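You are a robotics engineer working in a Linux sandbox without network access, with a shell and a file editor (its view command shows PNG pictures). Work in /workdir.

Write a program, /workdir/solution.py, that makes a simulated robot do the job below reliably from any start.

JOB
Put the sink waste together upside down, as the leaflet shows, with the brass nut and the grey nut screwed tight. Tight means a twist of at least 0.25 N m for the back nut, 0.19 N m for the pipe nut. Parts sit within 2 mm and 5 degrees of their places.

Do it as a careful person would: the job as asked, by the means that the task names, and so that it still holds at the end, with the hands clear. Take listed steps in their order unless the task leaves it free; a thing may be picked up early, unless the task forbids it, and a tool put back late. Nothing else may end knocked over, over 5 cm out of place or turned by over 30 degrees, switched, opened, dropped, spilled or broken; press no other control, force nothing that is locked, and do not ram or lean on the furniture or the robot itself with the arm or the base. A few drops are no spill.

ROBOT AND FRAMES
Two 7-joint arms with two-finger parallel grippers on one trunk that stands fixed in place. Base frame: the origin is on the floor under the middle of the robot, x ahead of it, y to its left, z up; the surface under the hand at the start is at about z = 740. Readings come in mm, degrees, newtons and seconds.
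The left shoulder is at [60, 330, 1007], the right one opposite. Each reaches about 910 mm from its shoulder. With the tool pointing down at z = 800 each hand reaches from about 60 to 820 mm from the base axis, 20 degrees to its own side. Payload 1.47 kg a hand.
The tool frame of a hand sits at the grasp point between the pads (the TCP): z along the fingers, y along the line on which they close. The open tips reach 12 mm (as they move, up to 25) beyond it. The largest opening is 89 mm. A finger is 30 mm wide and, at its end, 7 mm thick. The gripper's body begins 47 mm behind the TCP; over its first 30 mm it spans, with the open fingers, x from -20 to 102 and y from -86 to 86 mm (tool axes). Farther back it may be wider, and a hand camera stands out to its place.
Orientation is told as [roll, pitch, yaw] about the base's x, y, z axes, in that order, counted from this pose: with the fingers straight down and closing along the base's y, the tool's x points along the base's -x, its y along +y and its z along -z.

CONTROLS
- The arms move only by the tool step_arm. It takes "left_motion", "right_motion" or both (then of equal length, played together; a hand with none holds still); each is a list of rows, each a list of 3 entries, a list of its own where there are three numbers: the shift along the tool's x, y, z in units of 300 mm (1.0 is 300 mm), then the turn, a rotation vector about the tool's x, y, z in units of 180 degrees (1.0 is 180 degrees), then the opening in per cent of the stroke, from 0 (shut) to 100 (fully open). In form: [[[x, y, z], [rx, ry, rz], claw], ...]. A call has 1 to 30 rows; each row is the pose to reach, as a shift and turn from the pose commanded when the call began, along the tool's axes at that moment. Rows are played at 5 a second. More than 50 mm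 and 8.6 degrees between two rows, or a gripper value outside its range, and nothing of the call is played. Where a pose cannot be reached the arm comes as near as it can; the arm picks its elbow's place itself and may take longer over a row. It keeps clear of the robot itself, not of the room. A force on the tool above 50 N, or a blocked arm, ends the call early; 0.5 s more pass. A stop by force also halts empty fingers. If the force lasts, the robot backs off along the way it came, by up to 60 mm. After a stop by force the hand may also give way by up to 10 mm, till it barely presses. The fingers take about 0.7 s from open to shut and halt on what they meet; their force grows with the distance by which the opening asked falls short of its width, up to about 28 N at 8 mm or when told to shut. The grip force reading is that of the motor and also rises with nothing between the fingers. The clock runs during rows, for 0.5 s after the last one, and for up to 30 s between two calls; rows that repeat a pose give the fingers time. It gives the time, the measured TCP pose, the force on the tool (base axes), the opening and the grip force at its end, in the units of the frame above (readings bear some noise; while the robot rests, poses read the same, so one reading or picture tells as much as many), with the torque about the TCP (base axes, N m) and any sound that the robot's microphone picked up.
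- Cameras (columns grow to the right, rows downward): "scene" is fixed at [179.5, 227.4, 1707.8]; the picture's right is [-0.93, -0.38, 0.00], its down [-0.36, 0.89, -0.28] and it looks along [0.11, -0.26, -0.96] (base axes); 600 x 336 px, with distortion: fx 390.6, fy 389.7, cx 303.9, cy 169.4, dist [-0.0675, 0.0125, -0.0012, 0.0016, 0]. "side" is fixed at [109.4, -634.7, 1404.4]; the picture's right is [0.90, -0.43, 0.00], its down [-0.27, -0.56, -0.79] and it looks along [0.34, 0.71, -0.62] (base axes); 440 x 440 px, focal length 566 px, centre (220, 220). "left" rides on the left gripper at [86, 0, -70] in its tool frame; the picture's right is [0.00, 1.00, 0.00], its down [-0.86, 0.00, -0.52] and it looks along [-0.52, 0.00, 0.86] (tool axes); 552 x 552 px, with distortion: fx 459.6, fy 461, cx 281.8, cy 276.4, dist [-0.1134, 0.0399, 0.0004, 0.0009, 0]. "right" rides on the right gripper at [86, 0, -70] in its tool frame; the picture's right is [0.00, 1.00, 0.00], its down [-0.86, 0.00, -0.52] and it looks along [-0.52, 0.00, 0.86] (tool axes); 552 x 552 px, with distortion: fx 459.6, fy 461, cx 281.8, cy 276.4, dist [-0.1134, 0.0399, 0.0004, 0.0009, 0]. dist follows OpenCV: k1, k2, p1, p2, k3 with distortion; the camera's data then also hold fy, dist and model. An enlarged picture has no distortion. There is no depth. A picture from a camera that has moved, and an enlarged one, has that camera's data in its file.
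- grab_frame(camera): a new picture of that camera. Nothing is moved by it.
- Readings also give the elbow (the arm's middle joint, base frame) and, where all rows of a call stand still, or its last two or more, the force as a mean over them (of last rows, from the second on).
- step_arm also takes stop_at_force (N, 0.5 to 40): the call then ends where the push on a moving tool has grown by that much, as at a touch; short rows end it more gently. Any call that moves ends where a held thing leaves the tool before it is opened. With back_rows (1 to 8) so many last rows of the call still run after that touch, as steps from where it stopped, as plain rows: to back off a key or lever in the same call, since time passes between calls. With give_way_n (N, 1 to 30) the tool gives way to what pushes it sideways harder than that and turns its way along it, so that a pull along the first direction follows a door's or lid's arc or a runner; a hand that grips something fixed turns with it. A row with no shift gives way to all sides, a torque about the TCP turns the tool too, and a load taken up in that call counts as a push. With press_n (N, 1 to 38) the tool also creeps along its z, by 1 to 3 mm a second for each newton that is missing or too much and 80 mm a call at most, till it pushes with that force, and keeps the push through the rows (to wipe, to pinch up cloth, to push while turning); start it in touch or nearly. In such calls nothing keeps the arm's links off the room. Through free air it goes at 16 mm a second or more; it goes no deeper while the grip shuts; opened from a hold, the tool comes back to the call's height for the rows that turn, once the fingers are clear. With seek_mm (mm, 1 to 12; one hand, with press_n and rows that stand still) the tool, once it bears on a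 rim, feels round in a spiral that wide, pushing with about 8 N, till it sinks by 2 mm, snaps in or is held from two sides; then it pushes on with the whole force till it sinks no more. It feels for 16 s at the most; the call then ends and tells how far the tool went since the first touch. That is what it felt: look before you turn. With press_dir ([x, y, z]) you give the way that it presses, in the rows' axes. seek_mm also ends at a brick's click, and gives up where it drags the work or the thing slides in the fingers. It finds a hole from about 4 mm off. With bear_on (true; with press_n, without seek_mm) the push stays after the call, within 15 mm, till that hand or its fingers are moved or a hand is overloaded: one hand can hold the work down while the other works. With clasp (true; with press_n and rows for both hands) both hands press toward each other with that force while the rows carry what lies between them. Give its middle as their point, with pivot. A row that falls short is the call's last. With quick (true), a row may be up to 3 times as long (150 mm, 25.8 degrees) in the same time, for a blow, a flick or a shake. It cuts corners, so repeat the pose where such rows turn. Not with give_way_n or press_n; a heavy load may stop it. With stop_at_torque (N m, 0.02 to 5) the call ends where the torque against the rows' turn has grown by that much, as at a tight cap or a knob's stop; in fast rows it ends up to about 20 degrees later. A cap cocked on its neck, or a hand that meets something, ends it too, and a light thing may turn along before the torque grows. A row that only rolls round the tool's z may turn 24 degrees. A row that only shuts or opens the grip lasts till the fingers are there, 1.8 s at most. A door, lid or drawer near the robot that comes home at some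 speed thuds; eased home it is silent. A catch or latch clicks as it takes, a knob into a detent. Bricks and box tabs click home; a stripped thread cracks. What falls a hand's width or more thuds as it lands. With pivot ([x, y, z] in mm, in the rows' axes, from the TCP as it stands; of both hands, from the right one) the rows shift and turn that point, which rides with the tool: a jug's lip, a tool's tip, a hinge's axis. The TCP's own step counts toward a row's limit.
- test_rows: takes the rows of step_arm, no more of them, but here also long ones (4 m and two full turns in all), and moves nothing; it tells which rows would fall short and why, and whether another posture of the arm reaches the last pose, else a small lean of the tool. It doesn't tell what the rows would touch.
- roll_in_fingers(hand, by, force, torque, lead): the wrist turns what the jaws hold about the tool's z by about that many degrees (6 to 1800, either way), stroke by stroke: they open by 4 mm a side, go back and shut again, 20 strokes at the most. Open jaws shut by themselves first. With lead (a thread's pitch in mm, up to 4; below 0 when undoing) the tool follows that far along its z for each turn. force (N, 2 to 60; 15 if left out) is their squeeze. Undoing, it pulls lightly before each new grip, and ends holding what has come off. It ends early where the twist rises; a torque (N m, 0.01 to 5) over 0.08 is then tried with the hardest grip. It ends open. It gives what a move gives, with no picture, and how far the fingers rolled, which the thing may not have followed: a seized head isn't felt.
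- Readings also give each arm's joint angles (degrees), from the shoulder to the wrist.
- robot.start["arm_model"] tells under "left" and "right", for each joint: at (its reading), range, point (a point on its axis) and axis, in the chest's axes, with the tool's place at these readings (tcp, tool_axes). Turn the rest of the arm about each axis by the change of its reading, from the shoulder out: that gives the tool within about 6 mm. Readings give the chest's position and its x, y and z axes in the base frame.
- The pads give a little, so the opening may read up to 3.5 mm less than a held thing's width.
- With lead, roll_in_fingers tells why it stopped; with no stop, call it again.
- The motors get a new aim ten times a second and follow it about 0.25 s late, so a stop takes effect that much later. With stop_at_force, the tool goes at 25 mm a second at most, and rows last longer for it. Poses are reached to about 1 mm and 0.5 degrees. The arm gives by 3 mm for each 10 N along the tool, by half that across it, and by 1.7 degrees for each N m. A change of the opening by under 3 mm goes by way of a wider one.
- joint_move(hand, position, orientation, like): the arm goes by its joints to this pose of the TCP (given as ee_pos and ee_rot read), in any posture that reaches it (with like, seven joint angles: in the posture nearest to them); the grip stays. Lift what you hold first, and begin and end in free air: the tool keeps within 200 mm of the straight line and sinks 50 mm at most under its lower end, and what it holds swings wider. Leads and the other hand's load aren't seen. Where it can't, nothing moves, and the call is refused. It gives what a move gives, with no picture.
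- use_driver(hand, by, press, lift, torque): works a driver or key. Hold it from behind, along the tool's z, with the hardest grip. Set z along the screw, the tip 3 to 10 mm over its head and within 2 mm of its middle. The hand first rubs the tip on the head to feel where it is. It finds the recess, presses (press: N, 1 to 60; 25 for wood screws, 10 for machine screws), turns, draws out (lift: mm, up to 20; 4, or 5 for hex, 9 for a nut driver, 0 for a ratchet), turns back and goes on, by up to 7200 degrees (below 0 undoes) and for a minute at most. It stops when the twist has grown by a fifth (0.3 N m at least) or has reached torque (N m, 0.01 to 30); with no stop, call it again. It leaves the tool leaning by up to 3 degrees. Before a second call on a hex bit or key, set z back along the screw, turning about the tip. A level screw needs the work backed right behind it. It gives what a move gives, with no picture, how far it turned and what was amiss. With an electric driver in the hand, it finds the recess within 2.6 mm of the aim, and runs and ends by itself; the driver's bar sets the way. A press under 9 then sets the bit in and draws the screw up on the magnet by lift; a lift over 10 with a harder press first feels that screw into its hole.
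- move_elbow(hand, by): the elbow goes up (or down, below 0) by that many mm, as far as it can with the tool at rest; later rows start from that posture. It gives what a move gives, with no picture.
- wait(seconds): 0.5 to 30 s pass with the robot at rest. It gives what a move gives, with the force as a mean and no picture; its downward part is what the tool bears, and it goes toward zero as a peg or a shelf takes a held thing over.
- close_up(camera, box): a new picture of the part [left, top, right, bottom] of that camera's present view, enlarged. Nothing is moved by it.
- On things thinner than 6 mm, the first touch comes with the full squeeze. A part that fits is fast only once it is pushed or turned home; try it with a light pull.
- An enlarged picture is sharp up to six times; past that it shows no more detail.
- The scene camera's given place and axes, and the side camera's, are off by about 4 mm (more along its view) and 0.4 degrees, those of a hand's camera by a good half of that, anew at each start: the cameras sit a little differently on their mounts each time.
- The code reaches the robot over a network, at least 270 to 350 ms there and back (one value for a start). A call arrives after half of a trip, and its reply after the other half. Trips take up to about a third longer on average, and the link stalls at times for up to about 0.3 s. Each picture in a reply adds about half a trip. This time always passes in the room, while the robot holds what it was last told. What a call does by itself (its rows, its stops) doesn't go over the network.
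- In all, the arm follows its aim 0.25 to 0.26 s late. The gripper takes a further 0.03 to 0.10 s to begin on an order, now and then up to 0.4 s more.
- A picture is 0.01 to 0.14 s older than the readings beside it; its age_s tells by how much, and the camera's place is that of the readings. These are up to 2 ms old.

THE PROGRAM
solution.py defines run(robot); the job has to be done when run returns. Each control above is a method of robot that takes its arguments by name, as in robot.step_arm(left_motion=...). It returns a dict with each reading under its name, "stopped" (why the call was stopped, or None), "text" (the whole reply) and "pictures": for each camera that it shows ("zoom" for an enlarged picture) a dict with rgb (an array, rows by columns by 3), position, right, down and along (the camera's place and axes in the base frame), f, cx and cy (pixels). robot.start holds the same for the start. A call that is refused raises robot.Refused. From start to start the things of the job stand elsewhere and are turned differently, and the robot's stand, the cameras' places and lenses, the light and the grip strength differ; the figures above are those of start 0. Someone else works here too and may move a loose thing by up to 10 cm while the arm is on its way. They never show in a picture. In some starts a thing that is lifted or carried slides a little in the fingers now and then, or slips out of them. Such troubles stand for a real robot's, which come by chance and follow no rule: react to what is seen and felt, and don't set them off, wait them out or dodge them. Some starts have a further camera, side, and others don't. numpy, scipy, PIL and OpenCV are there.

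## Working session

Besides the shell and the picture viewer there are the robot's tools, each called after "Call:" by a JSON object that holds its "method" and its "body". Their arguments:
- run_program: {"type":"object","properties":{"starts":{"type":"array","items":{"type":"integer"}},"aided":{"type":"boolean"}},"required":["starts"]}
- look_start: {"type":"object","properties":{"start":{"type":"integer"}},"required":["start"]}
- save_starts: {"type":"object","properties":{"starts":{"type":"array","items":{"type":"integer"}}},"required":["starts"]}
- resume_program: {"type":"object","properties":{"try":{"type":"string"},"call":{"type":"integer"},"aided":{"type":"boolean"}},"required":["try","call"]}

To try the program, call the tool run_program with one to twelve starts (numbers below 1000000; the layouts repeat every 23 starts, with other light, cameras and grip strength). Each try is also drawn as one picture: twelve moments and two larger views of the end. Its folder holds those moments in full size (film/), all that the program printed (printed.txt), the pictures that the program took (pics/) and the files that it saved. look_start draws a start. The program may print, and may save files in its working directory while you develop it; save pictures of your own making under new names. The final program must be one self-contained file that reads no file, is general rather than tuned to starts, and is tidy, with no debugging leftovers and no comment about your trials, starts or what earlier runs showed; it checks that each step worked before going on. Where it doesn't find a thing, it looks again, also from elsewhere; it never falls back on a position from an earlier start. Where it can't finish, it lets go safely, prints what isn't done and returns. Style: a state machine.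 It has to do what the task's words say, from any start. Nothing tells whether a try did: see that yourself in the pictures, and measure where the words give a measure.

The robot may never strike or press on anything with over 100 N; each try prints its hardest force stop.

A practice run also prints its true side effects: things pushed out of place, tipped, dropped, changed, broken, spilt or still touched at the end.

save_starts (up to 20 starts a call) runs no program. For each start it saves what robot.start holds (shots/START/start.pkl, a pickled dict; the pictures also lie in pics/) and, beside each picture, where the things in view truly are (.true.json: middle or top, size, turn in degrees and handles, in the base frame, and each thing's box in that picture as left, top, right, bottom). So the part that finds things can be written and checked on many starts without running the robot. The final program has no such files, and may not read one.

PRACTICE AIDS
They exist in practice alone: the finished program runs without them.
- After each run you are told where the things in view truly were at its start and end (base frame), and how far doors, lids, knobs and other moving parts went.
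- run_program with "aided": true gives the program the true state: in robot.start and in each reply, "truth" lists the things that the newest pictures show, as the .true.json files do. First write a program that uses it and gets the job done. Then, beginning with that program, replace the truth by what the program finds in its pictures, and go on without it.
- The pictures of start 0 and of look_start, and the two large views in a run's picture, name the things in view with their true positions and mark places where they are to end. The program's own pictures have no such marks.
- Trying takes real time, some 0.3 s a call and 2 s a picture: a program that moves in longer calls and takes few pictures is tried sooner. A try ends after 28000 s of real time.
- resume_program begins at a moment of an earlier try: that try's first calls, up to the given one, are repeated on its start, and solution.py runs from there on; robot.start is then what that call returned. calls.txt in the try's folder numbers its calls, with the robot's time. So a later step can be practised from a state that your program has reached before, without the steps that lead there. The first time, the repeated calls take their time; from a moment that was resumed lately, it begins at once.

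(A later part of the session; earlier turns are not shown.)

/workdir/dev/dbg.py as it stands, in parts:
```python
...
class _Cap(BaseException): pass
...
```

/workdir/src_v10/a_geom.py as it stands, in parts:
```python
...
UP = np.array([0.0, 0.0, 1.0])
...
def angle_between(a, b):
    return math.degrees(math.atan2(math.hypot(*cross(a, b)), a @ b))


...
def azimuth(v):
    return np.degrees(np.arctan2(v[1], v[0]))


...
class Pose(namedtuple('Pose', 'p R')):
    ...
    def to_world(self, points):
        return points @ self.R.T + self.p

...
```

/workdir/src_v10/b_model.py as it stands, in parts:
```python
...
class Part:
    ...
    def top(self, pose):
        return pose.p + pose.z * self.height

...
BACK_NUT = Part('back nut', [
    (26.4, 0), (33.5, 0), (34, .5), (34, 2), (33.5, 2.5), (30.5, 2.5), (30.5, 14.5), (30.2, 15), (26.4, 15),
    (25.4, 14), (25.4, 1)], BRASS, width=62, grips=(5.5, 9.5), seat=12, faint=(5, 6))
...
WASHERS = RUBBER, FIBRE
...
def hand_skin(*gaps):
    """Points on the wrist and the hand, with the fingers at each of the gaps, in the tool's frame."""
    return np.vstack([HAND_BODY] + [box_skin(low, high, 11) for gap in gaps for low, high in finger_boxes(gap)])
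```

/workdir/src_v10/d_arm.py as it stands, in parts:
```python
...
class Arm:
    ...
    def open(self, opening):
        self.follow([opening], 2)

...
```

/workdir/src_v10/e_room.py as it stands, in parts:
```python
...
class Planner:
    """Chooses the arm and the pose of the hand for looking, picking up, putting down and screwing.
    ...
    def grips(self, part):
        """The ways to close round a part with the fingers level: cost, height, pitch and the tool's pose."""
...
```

```bash
cd /workdir && cat src/b_model.py src/e_room.py
```

```text
# ---------------------------------------------------------------- the parts

class Part:
    """A round part, given by its section: (radius, height) corners, anticlockwise.

    colour is the middle and the spread of (log red/green, log blue/green, log brightness).
    width is what the pads take, and grips are heights of the fingertips above the foot, the best first.
    seat is the height of its foot above that of the waste in the finished stack, and drop how far
    above its place it is let go, at least and at most. faint are the corners that show as no edge.
    """

    def __init__(self, name, section, colour, width, grips, seat, drop=(0, 2), faint=()):
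        self.name, self.width, self.grips, self.seat, self.drop = name, width, grips, seat, drop
        self.opening = width + 16
        self.gaps = width, self.opening
        self.section = np.array(section, float)
        self.colour = np.array(colour, float)
        self.radius, self.height = self.section.max(0)
        self.shoulders = np.array([c for c in self.section if (self.section >= c).all(1).sum() == 1])
        self.rims = np.delete(self.section, list(faint), 0)
        self.faces = [(a, b) for a, b in zip(self.section, np.roll(self.section, -1, 0))
                      if np.linalg.norm(b - a) > 1.75]
        mask = np.zeros((int(self.height * 10) + 21, int(self.radius * 10) + 21), np.uint8)
        cv2.fillPoly(mask, [np.round(self.section * 10 + [0, 10]).astype(np.int32)], 1)
        self.solid = cv2.erode(mask, np.ones((5, 5), np.uint8)) > 0
        self.skin, self.normals = self.surface()
        self.sketches = {}

    def middle(self, pose):
        return pose.p + pose.z * self.height / 2

    def top(self, pose):
        return pose.p + pose.z * self.height

    def centred(self, middle, axis):
        return Pose.along(middle - axis * self.height / 2, axis)

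    def lowest(self, pose):
        """The height of the part's lowest point."""
        r, z = self.section.T
        return pose.p[2] + (z * pose.z[2] - r * np.hypot(*pose.z[:2])).min()

    def highest(self, pose):
        r, z = self.section.T
        return pose.p[2] + (z * pose.z[2] + r * np.hypot(*pose.z[:2])).max()

    def points(self, pose):
        return pose.to_world(self.skin)

    def distance(self, pose, points):
        """How near the points come to the part, taken as solid."""
        x, y, z = pose.to_local(points).T
        r, top = self.shoulders.T[:, :, None]
        return np.maximum(np.maximum(np.hypot(x, y) - r, z - top), -z).min()

    def grip(self, height, yaw, pitch):
        """The tool's pose, in the part's frame, when it holds the part."""
        axes, depth = tool_axes(yaw, pitch), 10 * abs(np.sin(np.radians(pitch)))
        touch = UP * (height + depth * np.cos(np.radians(pitch)))
        return Pose(touch - axes[:, 2] * (tip_reach(self.width) - depth), axes)

    def hides(self, points, eye):
        """Which points the part hides from the eye (all in the part's own frame)."""
        bound = np.hypot(self.radius, self.height / 2)
        ray, to_middle = unit(eye - points), UP * self.height / 2 - points
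        ahead = (to_middle * ray).sum(1)
        near = ((to_middle ** 2).sum(1) - ahead ** 2 < bound ** 2) & (ahead > -bound)
        start = points[near] + ray[near] * np.maximum(ahead[near] - bound, 0)[:, None]
        reach = np.r_[np.arange(0.4, 4, 0.4), np.arange(4, 2 * bound, 1.2)].astype(np.float32)
        x, y, z = np.float32(start.T[:, :, None]) + np.float32(ray[near].T[:, :, None]) * reach
        i = np.clip(z * 10 + 10.5, 0, self.solid.shape[0] - 1).astype(int)
        j = np.minimum(np.sqrt(x * x + y * y) * 10 + 0.5, self.solid.shape[1] - 1).astype(int)
        near[near] = self.solid[i, j].any(1)
        return near

    def edges(self, eye):
        """Points and tangents of the rims and outlines that an eye in the xz plane sees."""
        points, tangents = [], []
        for r, z in self.rims:
            t = np.linspace(0, 2 * np.pi, int(np.pi * r), endpoint=False) + z
            points.append(np.c_[r * np.cos(t), r * np.sin(t), z + 0 * t])
            tangents.append(np.c_[-np.sin(t), np.cos(t), 0 * t])
        for a, b in self.faces:
            dr, dz = unit(b - a)
            cosine = (dz * a[0] + dr * (eye[2] - a[1])) / (dz * eye[0] + 1e-6)
            if dz > 0.8 and abs(cosine) < 0.9:
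                r, z = np.linspace(a, b, int(b[1] - a[1]) + 3)[1:-1].T
                for t in np.arccos(cosine) * np.array([-1, 1]):
                    points.append(np.c_[r * np.cos(t), r * np.sin(t), z])
                    tangents.append(np.tile([dr * np.cos(t), dr * np.sin(t), dz], (len(r), 1)))
        points, tangents = np.vstack(points), np.vstack(tangents)
        seen = ~self.hides(points, eye)
        return points[seen], tangents[seen]

    def surface(self):
        """Points spread over the part's faces, with their normals."""
        points, normals = [], []
        for a, b in self.faces:
            dr, dz = unit(b - a)
            count = int(np.linalg.norm(b - a) / 4) + 1
            for r, z in a + (b - a) * (np.arange(count)[:, None] + 0.5) / count:
                t = np.linspace(0, 2 * np.pi, int(np.pi * r / 2), endpoint=False) + z
                points.append(np.c_[r * np.cos(t), r * np.sin(t), z + 0 * t])
                normals.append(np.c_[dz * np.cos(t), dz * np.sin(t), 0 * t - dr])
        return np.vstack(points), np.vstack(normals)

    def sketch(self, pose, eye):
        """Edge points, their tangents and points on the faces, as the eye sees the part."""
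        towards = eye - self.middle(pose)
        slant = 2 * round(angle_between(pose.z, towards) / 2)
        distance = 1.2 ** round(math.log(math.hypot(*towards), 1.2))
        if (slant, distance) not in self.sketches:
            eye = turn([0, slant, 0]) @ UP * distance + UP * self.height / 2
            faces = self.skin[(unit(eye - self.skin) * self.normals).sum(1) > 0.3]
            self.sketches[slant, distance] = *self.edges(eye), spread(faces[~self.hides(faces, eye)], 120)
        side = cross(pose.z, towards + 1e-3 * pose.R[:, 0])
        axes = np.array([cross(side, pose.z), side, pose.z * math.hypot(*side)]) / math.hypot(*side)
        points, tangents, faces = self.sketches[slant, distance]
        return pose.p + points @ axes, tangents @ axes, pose.p + faces @ axes


def washer(thickness):
    return [(26.4, 0), (33.5, 0), (34, .5), (34, thickness - .5), (33.5, thickness), (26.4, thickness),
            (25.6, thickness - .8), (25.6, .8)]


CHROME = (-0.02, 0.09, 4.8), (0.15, 0.13, 0.8)
BLACK = (-0.04, 0.12, 4.05), (0.1, 0.1, 0.5)
RED = (0.69, -0.13, 5.1), (0.15, 0.15, 0.5)
BRASS = (0.22, -0.8, 4.7), (0.15, 0.3, 0.8)
BLUE = (-0.6, 0.6, 5.0), (0.2, 0.15, 0.7)
WHITE = (-0.04, 0.07, 5.15), (0.12, 0.12, 0.6)
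GREY = (-0.08, 0.15, 4.75), (0.13, 0.12, 0.55)
GREEN = (-0.75, -0.29, 4.6), (0.25, 0.16, 0.7)

WASTE = Part('sink waste', [
    (20, 0), (36.5, 0), (37, .5), (37, 2.5), (36.5, 3), (24.5, 3), (24.5, 12), (25, 12), (25, 25.2), (24.2, 26),
    (20.3, 26), (20.3, 34), (21, 34), (21, 45.2), (20.15, 46), (17.15, 46), (16.25, 45.1), (16.25, 26), (20, 26)],
    CHROME, width=50, grips=(12,), seat=0, faint=(0, 1, 6, 7, 11, 12, 18))
RUBBER = Part('rubber washer', washer(5), BLACK, width=68, grips=(-2, 0, 1.3), seat=3, drop=(3, 10))
FIBRE = Part('fibre washer', washer(4), RED, width=68, grips=(-2, 0, 1.3), seat=8, drop=(3, 10))
BACK_NUT = Part('back nut', [
    (26.4, 0), (33.5, 0), (34, .5), (34, 2), (33.5, 2.5), (30.5, 2.5), (30.5, 14.5), (30.2, 15), (26.4, 15),
    (25.4, 14), (25.4, 1)], BRASS, width=62, grips=(5.5, 9.5), seat=12, faint=(5, 6))
SEAL = Part('collar seal', [
    (12.9, 0), (15.3, 0), (15.9, .6), (15.9, 7), (19.8, 7), (20.3, 7.5), (20.3, 14.5), (19.8, 15), (13.7, 15),
    (12.9, 14.2)], BLUE, width=40.6, grips=(8.5, 10), seat=39, drop=(0, 4))
PIPE = Part('tail pipe', [
    (10.2, 0), (11.9, 0), (12.5, .6), (12.5, 7), (20, 7), (20.3, 7.4), (20.3, 9.6), (20, 10), (16, 10), (16, 94.5),
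    (15.5, 95), (13.7, 95), (13, 94.2), (13, 10), (9.5, 10), (9.5, .7)],
    WHITE, width=32, grips=(62, 48, 75, 35), seat=47.5, faint=(13, 14))
PIPE_NUT = Part('pipe nut', [
    (22.3, 0), (26.2, 0), (26.5, .5), (26.5, 25.5), (26.2, 26), (17.2, 26), (16.4, 25.2), (16.4, 23), (21.5, 23),
    (21.5, .8)], GREY, width=53, grips=(12, 17), seat=35.2, drop=(3, 32), faint=(1, 3))
TRAP_NUT = Part('trap nut', [
    (17.2, 0), (26.2, 0), (26.5, .5), (26.5, 19.5), (26.2, 20), (22.4, 20), (21.55, 19.2), (21.55, 3), (17.2, 3),
    (16.4, 2.2), (16.4, .8)], WHITE, width=53, grips=(10, 13), seat=61.2, drop=(3, 25), faint=(1, 3))
CONE = Part('cone seal', [(17, 0), (20.3, 0), (20.9, .6), (20.9, 8), (19.05, 14), (16.25, 14), (16.25, .8)],
            GREEN, width=41.8, grips=(2.5, 4, 6.5), seat=64.6, drop=(3, 25), faint=(1, 3))
PARTS = [WASTE, RUBBER, FIBRE, BACK_NUT, SEAL, PIPE, PIPE_NUT, TRAP_NUT, CONE]
WASHERS = RUBBER, FIBRE

# start is the height at which a nut meets its thread, twist what counts as tight. The hand takes it
# at the height grip, with a pitch that keeps the palm off the pipe, and presses it down while it
# tightens, so that the loose waste does not turn along.
Thread = namedtuple('Thread', 'start lead twist grip pitch press')
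THREADS = {BACK_NUT: Thread(21, 2.4, 0.25, 5.5, 0, 37), PIPE_NUT: Thread(44, 2.3, 0.19, 12, 43, 35)}

# ---------------------------------------------------------------- the hand

FULL_GAP = 89.0
CAMERA = Pose(np.array([86.0, 0, -70]), np.array([[0, -0.855, -0.518], [1, 0, 0], [0, -0.518, 0.855]]))


def tip_reach(gap):
    """How far the fingertips reach beyond the TCP."""
    return np.sqrt(55 ** 2 - (gap / 2 - 8) ** 2) - 30


def finger_boxes(gap):
    """Lower and upper corners, in the tool's frame, of boxes round the two fingers."""
    tip, boxes = tip_reach(gap), []
    for front, back, inner, outer in ((0, 5, 0, 9), (5, 40, 0, 14), (40, 52, 0, 26), (52, 85, 0, 42)):
        for y in (gap / 2 + np.array([inner, outer]), -gap / 2 - np.array([outer, inner])):
            boxes.append([(-15.5, y[0], tip - back), (15.5, y[1], tip - front)])
    return np.array(boxes)


def box_skin(low, high, spacing):
    """Points on the faces of a box."""
    grid = np.stack(np.meshgrid(*(np.linspace(a, b, int((b - a) / spacing) + 2) for a, b in zip(low, high))), -1)
    return grid[((grid == low) | (grid == high)).any(-1)]


HAND_BODY = np.vstack([
    box_skin((-22, -50, -60), (22, 50, -48), 12), box_skin((-26, -50, -90), (26, 50, -60), 18),
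    box_skin((-52, -16, -120), (-25, 16, -84), 18), box_skin((25, -10, -135), (80, 10, -92), 20),
    box_skin((79, -14, -98), (107, 14, -68), 15),
    *(ring(40 if z < 160 else 52, 12) - UP * z for z in range(100, 301, 25))])


@lru_cache(maxsize=None)
def hand_skin(*gaps):
    """Points on the wrist and the hand, with the fingers at each of the gaps, in the tool's frame."""
    return np.vstack([HAND_BODY] + [box_skin(low, high, 11) for gap in gaps for low, high in finger_boxes(gap)])




# ---------------------------------------------------------------- the room

TABLE_MIDDLE = np.array([470.0, 0.0, 740.0])
BOARD_HEIGHT = 8.0
BAR_HALF = np.array([46.0, 9.0])
TALLEST = BOARD_HEIGHT + PIPE.height
TRUNK = 130.0
MOST_TRESPASS = 12.0


class Room:
    """What is known of the table: the parts, the board, the bars under the washers and the leaflet."""

    def __init__(self):
        self.poses, self.last_seen, self.stack = {}, {}, [WASTE]
        self.board, self.bars, self.leaflet = None, {}, None

    @property
    def foot(self):
        return self.poses[WASTE].p

    @property
    def table(self):
        return self.foot[2] - BOARD_HEIGHT if WASTE in self.poses else TABLE_MIDDLE[2]

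    @property
    def ceiling(self):
        """A height that no part reaches."""
        return max([self.table + TALLEST] + [part.highest(pose) for part, pose in self.poses.items()])

    @property
    def anchor(self):
        """The part of the stack that the next part goes over or into."""
        return [part for part in self.stack if part in (WASTE, SEAL, PIPE)][-1]

    @property
    def marker(self):
        """The part by which the stack is known."""
        return BACK_NUT if BACK_NUT in self.stack else WASTE

    @property
    def handle(self):
        """The part by which the stack can be moved."""
        return PIPE if PIPE in self.stack else self.marker

    @property
    def missing(self):
        return [part for part in PARTS if part not in self.stack]

    @property
    def mouth(self):
        return self.anchor.top(self.poses[self.anchor])

    def others(self, *skip):
        return [(part, pose) for part, pose in self.poses.items() if part not in skip]

    def stacked(self, *skip, shift=0):
        return [(part, self.poses[part].shifted(shift)) for part in self.stack if part not in skip]

    def is_over_stack(self, part):
        return part in self.poses and bool(np.linalg.norm(flat(part.middle(self.poses[part]) - self.foot)) < 30)

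    def landing(self, part):
        """Where a part comes to rest when it is put on the stack."""
        return Pose.along(self.foot + UP * (THREADS[part].start if part in THREADS else part.seat))

    def note(self, part, pose):
        """Notes where a loose part is. A washer lies flat on the board or the table, or at first on its bar."""
        upright, washer = abs(pose.z[2]) > np.cos(np.radians(4)), part in WASHERS
        pose = part.centred(part.middle(pose), UP * np.sign(pose.z[2])) if upright else pose
        if washer and pose.p[2] > self.foot[2] + 4:
            if part not in self.last_seen:
                self.bars[part] = pose.p
        elif washer and upright:
            pose = pose.at_height(self.foot[2] if pose.p[2] > self.table + BOARD_HEIGHT / 2 else self.table)
        self.poses[part] = self.last_seen[part] = pose

    def move_stack(self, point):
        """Notes that the stack's axis goes through this point."""
        self.poses.update(self.stacked(shift=flat(point - self.foot)))

    def floor(self, points):
        """The height of the table, the board or a bar under each point; until they are seen, of what may be there."""
        if not self.board:
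            return np.full(len(points), self.table + TALLEST)
        level = np.full(len(points), self.table)
        bars = [Block(Pose(top, self.board.top.R), BAR_HALF) for top in self.bars.values()]
        for top, half in [self.board] + bars:
            level[(np.abs(top.to_local(points)[:, :2]) < half + 2).all(1)] = top.p[2]
        return level

    def headroom(self, points):
        return (points[:, 2] - self.floor(points)).min()

    def clearance(self, points, skip=()):
        """How far the points keep from the parts and the leaflet."""
        gaps = [part.distance(pose, points) for part, pose in self.others(*skip)]
        if self.leaflet:
            gaps.append(self.leaflet.to_local(points)[:, 2].min() - 6)
        return min(gaps, default=np.inf)

    def space(self, points, skip):
< truncated lines 312-325 >
...s)
        clearance = self.clearance(points, skip) if headroom > 0.9 else 0
        if clearance < 1.5 or self.trespass(points[:len(HAND_BODY)]) > MOST_TRESPASS:
            return np.inf
        return ((max(14 - clearance, 0) / 6) ** 2 + max(3 - headroom, 0) / 2
                + max(TRUNK - points[:, 0].min(), 0) / 10 + self.trespass(points) / 6)

    def before_leaflet(self, point, margin=-25):
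        return not self.leaflet or self.leaflet.to_local(point)[2] > margin

    def possible(self, part, pose):
        """Whether a part can be there: not in the table, the air, another part or the leaflet's drawings.

        One that stands steeply on its rim needs another part to lean on.
        """
        steep = abs(pose.z[2]) < 0.8 and (part in WASHERS or abs(pose.z[2]) > 0.33)
        gap = min((other.distance(there, part.points(pose)) for other, there in self.others(part)), default=99)
        return (-15 < part.lowest(pose) - self.table < 60 and self.before_leaflet(part.middle(pose), 8)
                and gap > -5 and (gap < 10 or not steep))


# ---------------------------------------------------------------- planning

HOVER = 20.0

Choice = namedtuple('Choice', 'cost arm tool joints')
NO_CHOICE = Choice(np.inf, None, None, None)


def cheapest(choices):
    return min(choices, key=lambda choice: choice.cost, default=NO_CHOICE)


def drawn_back(tool):
    """Where a hand waits and looks before it goes round a part of the stack."""
    return tool.shifted(UP * 50 - 65 * flat(tool.z))


def drawn_in(arm, tool):
    """The pose, or one nearby, that the arm reaches while it keeps well off the other shoulder."""
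    for shift, goal in product(range(0, 181, 30), (TABLE_MIDDLE, arm.chain.shoulder)):
        near = tool.shifted(unit(flat(goal - tool.p)) * shift)
        apart = np.linalg.norm(flat(near.p - arm.chain.shoulder * [1, -1, 1]))
        if apart > 300 and arm.chain.posture(near) is not None:
            return near
    return tool


def stance(part, grip):
    """The pose in which a held part is let go over a floor at height 0: as near upright as the hand allows.

    A pipe that is held from the side is laid down.
    """
    hand = grip.to_world(hand_skin(*part.gaps))
    for tilt in [92] if part is PIPE and angle_between(grip.z, -UP) > 68 else range(0, 181, 4):
        pose = IDENTITY.turned(unit(cross(grip.z, -UP)) * tilt, UP * part.height / 2)
        lowest = min(pose.to_world(hand)[:, 2].min() - 1.5, part.lowest(pose))
        if part.lowest(pose) - lowest < 7:
            break
    return pose.shifted(-UP * lowest)


def feasible(choice, task):
    if choice.cost == np.inf:
        raise Trouble(f'there is no way to {task}')
    return choice


class Planner:
    """Chooses the arm and the pose of the hand for looking, picking up, putting down and screwing.

    doubt adds chance to the costs, so that what has failed is not tried the same way again.
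    """

    def __init__(self, room):
        self.room, self.doubt, self.dice = room, 0.0, np.random.default_rng(0)

    def choice(self, arm, tool, cost):
        """Adds what the pose costs that arm: strain, a wrist joint near things, and late failures."""
        joints = arm.chain.posture(tool) if cost < np.inf else None
        if joints is not None:
            cost += max(100 - self.room.clearance(arm.chain.forward(joints)[1][5:6]), 0) / 4
        return Choice(cost + arm.chain.strain(joints) + 8 * arm.balks_near(tool), arm, tool, joints)

    def chance(self):
        return self.doubt * self.dice.random()

    def nearest(self, choices):
        """The best choice, counting the way to it from where its arm is."""
        return cheapest(choice._replace(cost=choice.cost + choice.arm.effort(choice.joints) + self.chance())
                        for choice in choices if choice.cost < np.inf)

    def vantage(self, arms, point, pitch, distance):
        """A pose from which a camera looks at the point."""
        tools = [(arm, arm.facing(point, tool_axes(yaw, pitch), distance)) for arm in arms for yaw in range(0, 360, 30)]
        choices = (self.choice(arm, tool, self.room.crowding(tool)) for arm, tool in tools)
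        return feasible(self.nearest(choices), 'look at the place')

    def lift(self, part, grip):
        """How far above its landing the part must be let go, for the hand to keep off the stack."""
        points = (self.room.landing(part) @ grip).to_world(hand_skin(*part.gaps))
        margin = 3 if PIPE in self.room.stack else 0.9
        for lift in range(part.drop[0], part.drop[1] + 1):
            if all(other.distance(pose, points + UP * lift) > margin for other, pose in self.room.stacked()):
                return lift
        return np.inf

    def placings(self, arm, part, grip, foot, rise):
        """The ways to stand the held part upright on that foot, coming down from so much higher."""
        skip = self.room.stack + [part]
        tools = [Pose(foot, turn(UP * yaw)) @ grip for yaw in range(0, 360, 15)]
        lows = [self.choice(arm, tool, self.room.crowding(tool, part.gaps, skip)) for tool in tools]
        highs = [self.choice(arm, low.tool.shifted(UP * rise), low.cost) for low in lows]
        return [low._replace(cost=high.cost) for low, high in zip(lows, highs) if high.cost < np.inf]

    def fittings(self, arm, part, grip):
        """The ways to put the held part on the stack."""
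        lift, room = self.lift(part, grip), self.room
        if lift == np.inf:
            return []
        foot = room.landing(part).p + UP * lift
        return self.placings(arm, part, grip, foot, room.mouth[2] + HOVER - foot[2])

    def hover(self, fitting, part, grip):
        """A pose over the stack from which the camera sees the stack's mouth past the held part."""
        room, arm = self.room, fitting.arm
        above = fitting.tool.shifted(UP * (room.mouth[2] + HOVER - (fitting.tool @ grip.inverse()).p[2]))
        rim = room.mouth + ring(17)
        back = unit(flat(room.mouth - above.to_world(CAMERA.p)))

        def cost(shift):
            tool = above.shifted(shift)
            hidden = 1 - arm.lens.moved(tool, part.width).shows(rim, [(part, tool @ grip.inverse())]).mean()
            crowding = room.crowding(tool, part.gaps, room.stack)
            return 10 * max(hidden, 0.2) + np.linalg.norm(shift) / 20 + crowding + self.chance()

        shifts = [back * out + UP * up for out in (-15, 0, 15, 30, 45) for up in (0, 20, 40)]
        return above.shifted(min(shifts, key=cost))

    def grips(self, part):
        """The ways to close round a part with the fingers level: cost, height, pitch and the tool's pose."""
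        pose = self.room.poses[part]
        pose = Pose(pose.p, pose.R @ turn(UP * azimuth(pose.R[2])))
        heights, pitches = part.grips, (0, 10, -10, 20, -20, 30, -30, 45, -45)
        if pose.z[2] < -0.5:
            heights, pitches = (part.height - 16, part.height - 19), (-115, -125, -135)
        elif pose.z[2] < 0.5 or part is PIPE:
            pitches = range(-75, 106, 15)
        for rank, height in enumerate(heights):
            for pitch, yaw in product(pitches, range(0, 360, 15)):
                tool = pose @ part.grip(height, yaw, pitch)
                slant, askew = angle_between(tool.z, -UP), abs(tool.R[2, 1])
                if askew > 0.14 or slant > 68:
                    continue
                if part.distance(pose, tool.to_world(hand_skin(part.opening))) > 3:
                    cost = rank / (1 if part in WASHERS else 2) + (pitch / (45 if part is PIPE else 14)) ** 2
                    cost += (slant / 50) ** 2 + 5 * askew + 3 * (pitch < -60)
                    yield cost + self.room.crowding(tool, part.gaps, [part]) + self.chance(), height, pitch, tool

    def pick(self, arms, part):
        """The best way to take a part; one from which it has to be set down and taken anew comes last."""
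        found, fittings = NO_CHOICE, {}
        for cost, height, pitch, tool in sorted(self.grips(part), key=lambda grip: grip[0]):
            if cost >= found.cost:
                break
            grip = part.grip(height, 0, pitch)
            detour = 15 + angle_between(stance(part, grip).z, UP)
            for arm in arms:
                choice = self.choice(arm, tool, cost)
                if choice.cost >= found.cost or arm.chain.posture(tool.shifted(UP * 120)) is None:
                    continue
                if (arm, height, pitch) not in fittings:
                    fittings[arm, height, pitch] = self.fittings(arm, part, grip)
                onward = [way.cost + effort(way.joints, choice.joints) for way in fittings[arm, height, pitch]]
                total = choice.cost + min(onward + [detour]) + arm.effort(choice.joints) / 2
                found = cheapest([found, choice._replace(cost=total)])
        return found

    def free_spot(self, arms, arm, part, grip):
        """A way to set the held part down on the board, where both arms reach it if that can be."""
        room, hold, (top, half) = self.room, stance(part, grip) @ grip, self.room.board

        def spot_cost(spot):
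            gap = room.space(spot + np.vstack([ring(part.radius + 15), ring(0, 1)]) + UP, [part])
            reach = max(np.linalg.norm(flat(spot - other.chain.shoulder)) for other in arms)
            return reach / 50 + max(37 - gap, 0) / 10 + self.chance() if gap > 0 else np.inf

        def way_cost(tool):
            points = part.points(tool @ grip.inverse())
            fits = room.space(points, [part]) > 8 and (np.abs(top.to_local(points)[:, :2]) < half).all()
            return room.crowding(tool, part.gaps, [part]) if fits else np.inf

        spots = [top.to_world(np.r_[(half - 40) * share, 0])
                 for share in product(np.linspace(-1, 1, 5), np.linspace(-1, 1, 13))]
        ways = (way._replace(cost=way.cost + way_cost(way.tool) + spot_cost(spot))
                for spot in sorted(spots, key=spot_cost)[:12] for way in self.placings(arm, part, hold, spot, HOVER))
        return feasible(self.nearest(ways), f'set the {part.name} down')

    def retreat(self, part, hold):
        """Where a hand that holds the stack takes it, so that it is far from a part yet near its first place."""
        room, points, found = self.room, part.points(self.room.poses[part]), []
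        for spot in room.last_seen[WASTE].p + np.vstack([ring(0, 1), ring(18, 8), ring(36, 16)]):
            shift = flat(spot - room.foot)
            gap = min(other.distance(pose, points) for other, pose in room.stacked(shift=shift))
            tools = [hold.tool.shifted(shift * share) for share in (0.5, 1)]
            crowding = max(room.crowding(tool, room.handle.gaps, room.stack) for tool in tools)
            if room.space(WASTE.points(Pose.along(spot)), room.stack) > 3:
                found.append(self.choice(hold.arm, tools[1], crowding - gap))
        return feasible(cheapest(found), 'move the stack')

    def stroke(self, arms, nut):
        """The best start for turning a nut clockwise, and the angle through which the hand can turn from it."""
        thread, found = THREADS[nut], (NO_CHOICE, 0)
        tools = [self.room.poses[nut] @ nut.grip(thread.grip, yaw, thread.pitch) for yaw in range(360, 0, -10)]
        costs = [self.room.crowding(tool, nut.gaps, self.room.stack) for tool in tools]
        for arm in arms:
            stretch = max(np.linalg.norm(flat(self.room.foot - arm.chain.shoulder)) - 560, 0) / 30
            ways = [self.choice(arm, tool, cost + stretch) for tool, cost in zip(tools, costs)] * 2
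            for first in range(len(tools)):
                worst = ways[first].cost
                waiting = self.choice(arm, drawn_back(tools[first]), 0 if worst < np.inf else worst)
                if waiting.cost == np.inf:
                    continue
                start = waiting.cost + self.chance() + arm.effort(waiting.joints) / 2
                for count in range(1, 25):
                    before, way = ways[first + count - 1:first + count + 1]
                    worst = max(worst, way.cost)
                    if worst == np.inf or np.abs(way.joints - before.joints).max() > 30:
                        break
                    if count >= 4 and start + worst + 40 / count < found[0].cost:
                        found = ways[first]._replace(cost=start + worst + 40 / count), 10 * count
        return feasible(found[0], f'turn the {nut.name}'), found[1]

    def route(self, arm, target, skin, least, swing_over):
        """The poses above the two ends of a way between which the hand, given as points, passes everything.

        The hand keeps above the height least, and goes by its joints if it is to swing over.
        """
        room, ends = self.room, (arm.aim, target)
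        lows = [end.to_world(skin)[:, 2].min() for end in ends]
        for level in least + np.arange(0, 260, 15):
            start, end = (end.shifted(UP * max(level - low, 0)) for end, low in zip(ends, lows))
            end = drawn_in(arm, end) if swing_over else end
            last = arm.chain.posture(end)
            if last is None:
                break
            way = [start] + start.towards(end, 15, 8)
            if swing_over:
                first = arm.chain.posture(start)
                first = arm.joints if first is None or effort(first, arm.joints) > 0.6 else first
                way = [arm.chain.forward(joints)[0] for joints in np.linspace(first, last, 12)[1:]]
            points = np.vstack([pose.to_world(skin) for pose in way])
            if min(room.headroom(points), room.clearance(points)) > (25 if swing_over else 15):
                return start, end
        raise Trouble(f'the {arm.side} arm has no clear way')

    def low_route(self, arm, target, skin):
        """A way for a hand and its load, given as points, that is no higher than it must be: a part may slip."""
        room, start = self.room, arm.aim
        thirds = zip(np.linspace(start.p, target.p, 4), np.linspace(arm.joints, arm.chain.posture(target), 4))
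        corners = [start, *[Pose(p, arm.chain.forward(joints)[0].R) for p, joints in thirds][1:3], target]
        way, heights = sum((a.towards(b, 18, 7) for a, b in zip(corners, corners[1:])), [start, start]), []
        for pose in way:
            points = pose.to_world(skin)
            rises = room.table + 40 - points[:, 2].min() + np.arange(0, 240, 8)
            rise = next((rise for rise in rises if room.clearance(points + UP * rise) > 12
                         and room.trespass(points + UP * rise) < MOST_TRESPASS), None)
            if rise is None:
                raise Trouble(f'the {arm.side} arm has no clear way')
            heights.append(pose.p[2] + rise)
        heights = np.r_[start.p[2], maximum_filter1d(heights, 3), target.p[2]]
        heights = np.minimum(np.maximum.accumulate(heights), np.maximum.accumulate(heights[::-1])[::-1])
        return [pose.at_height(z) for pose, z in zip(way, heights[1:])]
```

```bash
cd /workdir && sed -n 305,348p src/f_job.py; sed -n 103,122p src/e_room.py; cat src/d_arm.py
```

```text
        for view in self.stations(room.foot, [room.foot]):
            for pose in [known] + search(view, marker, STANDING, known.p[2], 3, room.before_leaflet, possible):
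                shift = flat(pose.p - known.p)
                sighting = self.see_stacked(marker, shift)
                if sighting.score > (SEEN if np.linalg.norm(shift) < 20 else CLEAR - 0.02 * self.setbacks):
                    room.move_stack(sighting.pose.p)
                    if self.grip:
                        return self.align
                    return self.check if self.part in room.stack + room.missing[:1] else self.choose
        raise Trouble('the stack is not to be seen')

    # ---- putting a part on

    def approach(self):
        """Brings the open hand over the part and looks whether it still lies as planned."""
        part, room = self.part, self.room
        planned = room.poses[part]
        choice = self.plan.pick(self.arms, part)
        if choice.cost == np.inf:
            return self.make_room
        rise = part.highest(planned) + 22 - choice.tool.to_world(hand_skin(part.opening))[:, 2].min()
        self.travel(choice.arm, choice.tool.shifted(UP * rise), part.opening)
        sighting = refine(self.arm.look(part.points(planned)), part, planned, room.others(part))
        if sighting.score < CLEAR:
            sighting = best([sighting, self.spot_anyhow(self.arm.look(), part)])
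        if sighting.score < SEEN or (sighting.score < CLEAR and np.linalg.norm(sighting.pose.p - planned.p) > 15):
            del room.poses[part]
            return self.again(self.find_part)
        room.note(part, sighting.pose)
        pose = room.poses[part]
        self.tool = Pose(pose.p, swing(planned.z, pose.z) @ planned.R) @ planned.inverse() @ choice.tool
        changed = np.linalg.norm(part.middle(pose) - part.middle(planned)) > 5 or angle_between(pose.z, planned.z) > 6
        if changed or room.crowding(self.tool, part.gaps, [part]) > choice.cost + 3:
            return self.again(self.approach)
        return self.grasp

    def make_room(self):
        """Turns to what is in the hand's way: the stack, or a loose part that is then set down elsewhere."""
        part, room = self.part, self.room
        points, skip = part.points(room.poses[part]), room.stack * room.is_over_stack(part)
        gaps = {other: other.distance(pose, points) for other, pose in room.others(part, *skip)}
        near = [other for other in gaps if gaps[other] < 40]
        if self.repeats > 3 or not near:

    def space(self, points, skip):
        """How far points over the board keep from the parts; 0 if a bar is under them."""
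        return self.clearance(points, skip) if self.floor(points).max() < self.foot[2] + 2 else 0

    def trespass(self, points):
        """How deep the points go into the space beyond the board's ends, where other things stand."""
        if not self.board:
            return 0
        beyond = np.abs(self.board.top.to_local(points)[:, 1]) - self.board.half[1] - 10
        return max(np.minimum(beyond, self.table + 70 - points[:, 2]).max(), 0)

    def crowding(self, tool, gaps=(FULL_GAP,), skip=()):
        """A cost for the hand being there: near things, near the trunk, or low beyond the board's ends."""
        points = tool.to_world(hand_skin(*gaps))
        headroom = self.headroom(points)
        clearance = self.clearance(points, skip) if headroom > 0.9 else 0
        if clearance < 1.5 or self.trespass(points[:len(HAND_BODY)]) > MOST_TRESPASS:
            return np.inf
        return ((max(14 - clearance, 0) / 6) ** 2 + max(3 - headroom, 0) / 2

# ---------------------------------------------------------------- the arms

MOST_ROWS = 30

# How a hand gives to each newton from below: up and outward in mm, and by tilting in degrees.
YIELD_DOWN, YIELD_INWARD, YIELD_TILT = 0.6, 0.28, 0.05


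class Trouble(Exception):
    """A step did not work."""


class Chain:
    """The joints of an arm: tells which poses it reaches, and in what posture."""

    def __init__(self, model, chest):
        self.at, self.limits = np.array(model['at']), np.array(model['range'])
        self.points = chest.to_world(np.array(model['point']))
        self.axes = unit(np.array(model['axis']) @ chest.R.T)
        self.tool = chest @ Pose(np.array(model['tcp']), np.array(model['tool_axes']).T)
        self.shoulder = self.points[0]

    def forward(self, joints):
        """The tool's pose, and a point on each joint's axis and its direction."""
        moved, points, axes = IDENTITY, [], []
        for point, axis, angle in zip(self.points, self.axes, joints - self.at):
            points.append(moved.to_world(point))
            axes.append(moved.R @ axis)
            moved = moved @ IDENTITY.turned(axis * angle, point)
        return moved @ self.tool, np.array(points), np.array(axes)

    def spare(self, joints):
        """How far the joints are from their ends, from a straight elbow or wrist, and from the other arm's foot."""
        apart = np.hypot(*(self.forward(joints)[1] - self.shoulder * [1, -1, 1]).T[:2]).min() / 2 - 83
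        return np.r_[joints - self.limits[:, 0], self.limits[:, 1] - joints, joints[3] - 30, joints[5], apart]

    def posture(self, pose):
        """Joint angles for the pose with the elbow upright, or None if the arm would be near an end."""
        facing = azimuth(pose.p - 250 * pose.z - self.shoulder)
        joints = np.array([facing * self.axes[0][2], 0, 0, 100, 0, 95, 0])
        tool, _, axes = self.forward(joints)
        joints[6] = rotvec(swing(pose.z, tool.z) @ pose.R @ tool.R.T) @ axes[6]
        for _ in range(15):
            tool, points, axes = self.forward(joints)
            miss = np.r_[pose.p - tool.p, 200 * np.radians(rotvec(pose.R @ tool.R.T))]
            if np.abs(miss).max() < 1:
                return wrap(joints) if self.spare(wrap(joints)).min() > 15 else None
            jacobian = np.c_[np.cross(axes, tool.p - points), 200 * axes].T * [1, 1, 0, 1, 1, 1, 1]
            step = np.degrees(jacobian.T @ np.linalg.solve(jacobian @ jacobian.T + 50 * np.eye(6), miss))
            joints = joints + step * min(1, 30 / np.abs(step).max())
        return None

    def strain(self, joints):
        """A cost for a posture: it grows near the ends of the arm's reach."""
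        return np.inf if joints is None else (np.maximum(40 - self.spare(joints), 0) ** 2).sum() / 200


def effort(joints, other):
    """A cost for going from one posture to another."""
    return np.abs(joints - other).max() / 150


class Link:
    """The robot and the newest readings that it gave."""

    def __init__(self, robot):
        self.robot, self.readings = robot, robot.start

    def call(self, control, **arguments):
        """Runs a control and tells why it was stopped, if it was."""
        try:
            self.readings = getattr(self.robot, control)(**arguments)
        except self.robot.Refused as refusal:
            raise Trouble(f'{control} was refused: {refusal}') from None
        return self.readings['stopped'] or ''


class Arm:
    """One arm with its hand and its camera."""

    def __init__(self, link, side):
        start = link.robot.start
        self.link, self.side, self.sign = link, side, 1 if side == 'left' else -1
        chest = Pose(np.array(start['chest position']), np.array(start['chest axes']).T)
        self.chain = Chain(start['arm_model'][side], chest)
        self.aim, self.opening, self.mount, self.balks = self.pose, FULL_GAP, IDENTITY, []
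        self.home = Pose(np.array([300, 520 * self.sign, 1080.0]), tool_axes(180))
        self.lens = View(start['pictures'][side], self.pose, self.gap, IDENTITY)

    def read(self, name):
        return np.array(self.link.readings[f'{self.side}_{name}'], float)

    @property
    def pose(self):
        axes = Rotation.from_euler('xyz', self.read('ee_rot'), degrees=True).as_matrix() @ FINGERS_DOWN
        return Pose(self.read('ee_pos'), axes)

    @property
    def gap(self):
        return float(self.read('finger_gap'))

    @property
    def joints(self):
        return self.read('joint angles')

    @property
    def lag(self):
        """In free air: what to add to a pose, in its own frame, so that the hand really takes it."""
        return self.pose.inverse() @ self.aim

    def effort(self, joints):
        """A cost for taking that posture; it is higher if the other arm has to make room first."""
        return effort(joints, self.joints) + 2 * (np.linalg.norm(self.aim.p - self.home.p) < 10)

    def balks_near(self, tool):
        """How many poses like this one the arm has lately failed to get to."""
        return sum(np.linalg.norm(flat(tool.p - p)) < 200 and np.trace(tool.R.T @ R) > 2.8 for p, R in self.balks)

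    def is_far(self, joints):
        """Whether a straight way would not lead to that posture, or a joint has far to go."""
        halfway = self.chain.forward((joints + self.joints) / 2)[0]
        change = np.abs(joints - self.joints) / ([1] * 6 + [2])
        return change.max() > 42 or np.linalg.norm(rotvec(halfway.R @ self.aim.R.T)) > 80 or self.balks_near(self.aim)

    def follow(self, steps, rest=1, **limits):
        """Plays a row for each step: a pose for the hand or an opening for the fingers. Tells why it was stopped."""
        rows = [(self.aim, self.opening)]
        for step in steps + steps[-1:] * rest:
            rows.append((step, rows[-1][1]) if isinstance(step, Pose) else (rows[-1][0], step))
        for first in range(1, len(rows), MOST_ROWS):
            batch = rows[first:first + MOST_ROWS]
            moves = [(self.aim.inverse() @ pose, min(opening / FULL_GAP, 1)) for pose, opening in batch]
            motion = [[list(move.p / 300), list(rotvec(move.R) / 180), 100 * share] for move, share in moves]
            stopped = self.link.call('step_arm', **{self.side + '_motion': motion}, **limits)
            self.aim, self.opening = batch[-1]
            if stopped:
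                self.aim = self.pose
                self.balks += [self.aim] * ('blocked' in stopped)
                return stopped
        return ''

    def move(self, *targets, step=40, opening=None, **options):
        """Goes through the targets on straight lines; a new opening is taken at the first of them."""
        legs = [start.towards(end, step, 8) for start, end in zip((self.aim, *targets), targets)]
        legs[0] += [opening] * (opening not in (None, self.opening))
        return self.follow(sum(legs, []), **options)

    def pushing(self, pose, newtons):
        """What to ask for so that the hand, held fast in a pose, pushes straight down: the arm yields aslant."""
        inward = unit(flat(self.chain.shoulder - pose.p))
        tilted = pose.turned(cross(inward, UP) * YIELD_TILT * newtons, pose.p)
        return tilted.shifted((YIELD_INWARD * inward - YIELD_DOWN * UP) * newtons)

    def relax(self):
        """Takes off the force with which the hand pushes on something."""
        self.move(self.pose, step=10)

    def seek(self):
        """Feels round for the way down past a rim."""
        self.follow([self.aim], 0, press_n=10, press_dir=list(-self.aim.R[2]), seek_mm=3)
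        self.aim = self.pose.shifted(-UP * 0.5 * self.read('contact_force')[2])
        self.relax()

    def settle(self, within=0.5):
        """In free air, takes out what is left between the pose that was asked for and the measured one."""
        target = self.aim
        for _ in range(3):
            miss, askew = self.pose.p - target.p, np.linalg.norm(rotvec(self.pose.R @ target.R.T)) > 0.6
            if np.linalg.norm(miss) < within and not askew:
                return
            self.aim = Pose(self.pose.p - 0.4 * np.clip(miss, -1, 1), self.pose.R if askew else target.R)
            self.move(target, step=20, rest=2)
        if np.linalg.norm(self.pose.p - target.p) > 4:
            self.aim = self.pose
            self.balks.append(target)
            raise Trouble(f'the {self.side} arm does not get to its place')

    def jump(self, target):
        """Goes by the joints, which also sets the elbow upright again. The target is a balk until it is reached."""
        angles = Rotation.from_matrix(target.R @ FINGERS_DOWN).as_euler('xyz', degrees=True)
        self.balks.append(target)
        if self.link.call('joint_move', hand=self.side, position=list(target.p), orientation=list(angles),
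                          like=list(self.chain.posture(target))):
            self.aim = self.pose
            raise Trouble(f'the {self.side} arm was stopped on its way')
        self.aim = self.balks.pop()

    def open(self, opening):
        self.follow([opening], 2)

    def facing(self, point, axes, distance, aside=0):
        """The tool's pose, with these axes, from which the camera looks at a point."""
        return Pose(point - axes @ CAMERA.to_world(np.array([aside, 0, distance])), axes)

    def look(self, points=None, margin=12):
        """A picture: of the whole view, or enlarged round the points."""
        if points is None:
            picture = self.link.robot.grab_frame(camera=self.side)['pictures'][self.side]
        else:
            lens = self.lens.moved(self.pose, self.gap)
            size, pixels = np.array(lens.rgb.shape[1::-1]) - 1, lens.project(points)
            half = min(np.ptp(pixels, axis=0).max() / 2 + margin * lens.scale(points[0]), size.min() / 2)
            middle = np.clip((pixels.min(0) + pixels.max(0)) / 2, half, size - half)
            box = [int(edge) for edge in np.r_[middle - half, middle + half]]
            picture = self.link.robot.close_up(camera=self.side, box=box)['pictures']['zoom']
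        return View(picture, self.pose, self.gap, self.mount)
```

```bash
cd /workdir && cat dev/p11.py; cat dev/build.sh; cat dev/dbg.py; ls; ls tries 2>/dev/null | tail -20
```

```text
import sys; seeds_=[int(a) for a in sys.argv[1:]]; sys.argv=sys.argv[:1]
src=open('/workdir/dev/mock.py').read().split("if __name__")[0]; exec(src)
_pick=Planner.pick; OUT=[]
def pick(self,arms,part):
    c=_pick(self,arms,part)
    if part in WASHERS:
        tab={}
        for cost,h,p,tool in self.grips(part):
            if p==0: tab.setdefault(h,[]).append(f"{azimuth(-tool.R[:,0]):.0f}:{cost:.1f}")
        low=c.tool.to_world(hand_skin(68))[:,2].min()-self.room.poses[part].p[2]
        OUT.append(f"{part.name} {c.arm.side} yaw {azimuth(-c.tool.R[:,0]):.0f} slant {angle_between(c.tool.z,-UP):.0f} tips {low:.1f} cost {c.cost:.1f}")
        if len(seeds_)==1:
            for h in tab: OUT.append(f'   {h} '+' '.join(tab[h]))
    if part is BACK_NUT: raise KeyboardInterrupt
    return c
Planner.pick=pick
for s in seeds_:
    OUT.clear(); one((s,'')); print(s,('\n' if len(seeds_)==1 else ' | ').join(OUT))
cd /workdir
if [ "$1" = clean ]; then cat src/*.py > solution.py
elif [ -n "$1" ]; then (cat src/*.py; sed -e "/^#EXP/r $1" dev/dbg.py) > solution.py
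else cat src/*.py dev/dbg.py > solution.py; fi
python -m py_compile solution.py && wc -l solution.py

# ---- debug layer
import time as _time, pickle as _pickle
np.set_printoptions(precision=1,suppress=True,linewidth=220)
_call=Link.call
_D={'n':0,'truth':{},'views':0,'depth':0}
CAP=1700
class _Cap(BaseException): pass
def _brief(s):
    import re
    s=re.sub(r'stopped in row (\d+) \(\w+ hand\): ',r'STOP\1 ',s); s=re.sub('; the commanded pose.*','',s)
    return s.replace('the torque grew by the amount asked','TORQUE').replace('the force on the tool changed by as much as was asked','TOUCH')
def call(self,control,**kw):
    if self.readings['t']>CAP: raise _Cap()
    try: st=_call(self,control,**kw)
    except Trouble:
        print('REFUSED',control,{k:np.round(v) if k!='hand' else v for k,v in kw.items() if 'motion' not in k}); raise
    r=self.readings
    h=kw.get('hand') or ('left' if 'left_motion' in kw else 'right' if 'right_motion' in kw else None)
    if h is None: return st
    n=len(kw.get(h+'_motion',[]))
    print(f"      {h[0]} {control[:5]}{n} t{r['t']}",r[h+'_ee_pos'],r[h+'_ee_rot'],'F',r.get(h+'_mean force',r[h+'_contact_force']),'T',r[h+'_wrist_torque'],'g',r[h+'_finger_gap'],r[h+'_grasp_force'],'q',[int(q) for q in r[h+'_joint angles']],_brief(r['stopped'] or ''),[l for l in r['text'].split('\n') if not l.startswith(('left_','right_','chest','t:','stopped')) and 'joints allow' not in l and 'stops so far' not in l] or '',' '.join(f'{k[-6:]}={v:.2f}' for k,v in kw.items() if k in ('press_n','seek_mm','stop_at_torque','stop_at_force')),flush=True)
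    return st
Link.call=call
_look=Arm.look
def look(self,*a,**k):
    v=_look(self,*a,**k); _D['views']+=1; v.number=_D['views']
    try: _pickle.dump(dict(rgb=cv2.imencode('.png',v.rgb)[1],camera=tuple(v.camera),hand=tuple(v.hand),fingers=v.fingers,focal=v.focal,centre=v.centre,distortion=v.distortion,truth=dict(_D['truth'])),open(f'v{v.number:03d}.pkl','wb'))
    except Exception as e: print('no save',e)
    return v
Arm.look=look
def _wrapfit(name):
    f=globals()[name]
    def g(view,part,*a,**k):
        _D['depth']+=1; s=f(view,part,*a,**k); _D['depth']-=1
        if _D['depth']==0 and k.get('rounds')!=1:
            t=_D['truth'].get(part.name); m=part.middle(s.pose) if s.pose else None
            print(f"    SEE v{getattr(view,'number',0)} {part.name} {s.score:.2f}",m,s.pose and 'tilt %.1f'%angle_between(s.pose.z,UP),('err %s tilt %s'%(m-t['centre'],t.get('tilt'))) if t and s.pose else '',flush=True)
            try: _pickle.dump((part.name,s.pose and tuple(s.pose),[(p.name,tuple(q)) for p,q in (a[1] if len(a)>1 else [])],[tuple(q) for q in (a[0] if isinstance(a[0],list) else [a[0]])]),open(f"v{view.number:03d}.fit",'ab'))
            except Exception as e: pass
        return s
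    globals()[name]=g
_wrapfit('refine'); _wrapfit('best_of')
def _wrapstate(name):
    f=getattr(Job,name)
    def g(self,*a,**k):
        print(f"STATE {name} {self.part and self.part.name} t{self.link.readings['t']} cpu{_time.process_time():.0f}",flush=True); return f(self,*a,**k)
    setattr(Job,name,g)
for _n in 'clear_view find_waste calibrate find_leaflet survey find_part approach grasp align insert check set_down find_stack reach_nut screw tighten check_nut shake_down shift_stack make_room check_top finish recover give_up turn_over'.split():
    if hasattr(Job,_n): _wrapstate(_n)
_sm=solve_mount
def solve_mount(s):
    r=_sm(s); print('    MOUNT',len(s),r[0].p,rotvec(r[0].R)*10,r[1],'miss %.2f'%r[2]); return r
class _Spy:
    def __init__(self,robot): self.r=robot
    def __getattr__(self,n):
        f=getattr(self.r,n)
        if n not in ('grab_frame','close_up'): return f
        def g(**k):
            r=f(**k); _D['truth']={t['name']:t for t in r.get('truth',[])}; return r
        return g
def _setup(job): pass
#EXP
def run(robot):
    job=Job(_Spy(robot)); _setup(job)
    try: job.run()
    except _Cap: print('TIME CAP')
    print(' '*2500); print('END t',job.link.readings['t'],'stack',len(job.room.stack),'tight',len(job.tight))

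__pycache__
dev
pics
runs
shots
solution.py
src
src_v1
src_v10
src_v2
src_v3
src_v4
src_v5
src_v6
src_v7
src_v8
src_v9
start0
view
```

```bash
cd /workdir && cat dev/exp_rel.py; cat > dev/exp_pick.py <<'EOF'
_pick=Planner.pick
def pick(self,arms,part):
    if part is BACK_NUT: raise _Cap()
    c=_pick(self,arms,part)
    if part in WASHERS and c.arm:
        tab={}; room=self.room
        for cost,h,p,tool in self.grips(part):
            if p==0: tab.setdefault(h,[]).append(f"{azimuth(-tool.R[:,0]):.0f}:{cost:.1f}")
        low=c.tool.to_world(hand_skin(68))[:,2].min()-room.poses[part].p[2]
        print(f"PICK {part.name} {c.arm.side} yaw {azimuth(-c.tool.R[:,0]):.0f} slant {angle_between(c.tool.z,-UP):.0f} tips {low:.1f} cost {c.cost:.1f}", room.poses[part].p, 'board', room.board.top.p, '%.1f'%azimuth(room.board.top.R[:,0]), room.board.half)
        for h in tab: print(f'PICKTAB   {h} '+' '.join(tab[h]))
        _pickle.dump(dict(poses={p.name:tuple(q) for p,q in room.poses.items()},bars={p.name:q for p,q in room.bars.items()},board=(tuple(room.board.top),room.board.half),leaflet=tuple(room.leaflet)),open(f'room_{part.name[:5]}.pkl','wb'))
    return c
Planner.pick=pick
EOF
sh dev/build.sh dev/exp_pick.py
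```

```text
from PIL import Image as _Image
def _rel(job,tag):
    job.link.robot.grab_frame(camera=job.arm.side); T=dict(_D['truth'])
    if 'sink waste' not in T or job.part.name not in T:
        job.link.robot.grab_frame(camera='scene'); T={**_D['truth'],**T}
    n=T.get(job.part.name); w=T.get('sink waste'); p=T.get('tail pipe'); b=T.get('back nut')
    print('    REL',tag,job.part.name,n and (n['yaw'],n['centre'],n.get('tilt')),'waste',w and w['yaw'],'back',b and b['yaw'],'pipe',p and (p['yaw'],p['centre'],p.get('tilt')),'rel',n and w and wrap(n['yaw']-w['yaw']),'foot',job.room.foot,flush=True)
def _snap(job,tag):
    for cam in ('side','scene'):
        pic=job.link.robot.start['pictures'].get(cam)
        if pic is None: continue
        P=job.room.foot+UP*105-np.array(pic['position']); z=P@pic['along']
        u,v=pic['f']*(P@pic['right'])/z+pic['cx'],pic['f']*(P@pic['down'])/z+pic['cy']; h=75*pic['f']/z
        _Image.fromarray(job.link.robot.close_up(camera=cam,box=[int(u-h),int(v-h),int(u+h),int(v+h)])['pictures']['zoom']['rgb']).save(f'x_{cam}_{tag}.png')
_tread=Job.tread
def _tr(self):
    _rel(self,'before tread'); _tread(self); _rel(self,'trodden')
    _snap(self,'base')
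Job.tread=_tr
_twist=Job.twist
def _tw(self,angle,factor):
    if factor>1.4: _rel(self,'start')
    r=_twist(self,angle,factor); _rel(self,f'factor {factor} reached {r}'); return r
Job.twist=_tw
_reach=Job.reach_nut
def _re(self):
    r=_reach(self); _rel(self,'taken'); return r
Job.reach_nut=_re
_cn=Job.check_nut
def _c(self):
    r=_cn(self); return None if PIPE_NUT in self.tight else r
Job.check_nut=_c
1969 solution.py
```

```bash
cd /workdir && for d in runs/040*; do echo $d $(awk '/STATE grasp fibre/{f=1} f&&/step_/{print $1,$4,$5,$6,$7,$8,$9,$10,$11; exit}' $d/printed.txt); done
```

```text
runs/040_start176 r [334.8, 175.9, 781.0] [-0.1, 0.0, -89.7] F [-0.1,
runs/040_start177 r [384.4, 176.3, 781.5] [-0.1, 0.0, -90.3] F [0.4,
runs/040_start178 r [335.2, 275.2, 781.0] [0.0, -0.1, -135.2] F [0.9,
runs/040_start179 l [485.6, 125.4, 780.9] [0.0, -0.1, 45.1] F [0.1,
runs/040_start180 l [388.3, 271.9, 784.6] [-0.1, -9.9, 135.1] F [-0.2,
runs/040_start181 l [484.0, 124.7, 781.0] [0.0, -0.3, 89.9] F [-0.3,
runs/040_start182 l [438.6, 173.7, 784.4] [-0.2, -9.9, 135.2] F [-0.7,
runs/040_start183 r [384.1, 225.7, 782.0] [-0.1, 0.0, -134.8] F [-0.6,
runs/040_start184 r [334.4, 176.5, 782.3] [-0.2, 0.3, -90.0] F [0.4,
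runs/040_start186 r [333.8, 174.5, 781.4] [0.1, -0.3, -90.3] F [-0.1,
runs/040_start190 r [334.9, 223.6, 780.6] [-0.1, -0.1, -44.9] F [-0.6,
runs/040_start191 r [385.6, 225.5, 781.5] [-0.1, 0.1, -89.9] F [-0.7,
```

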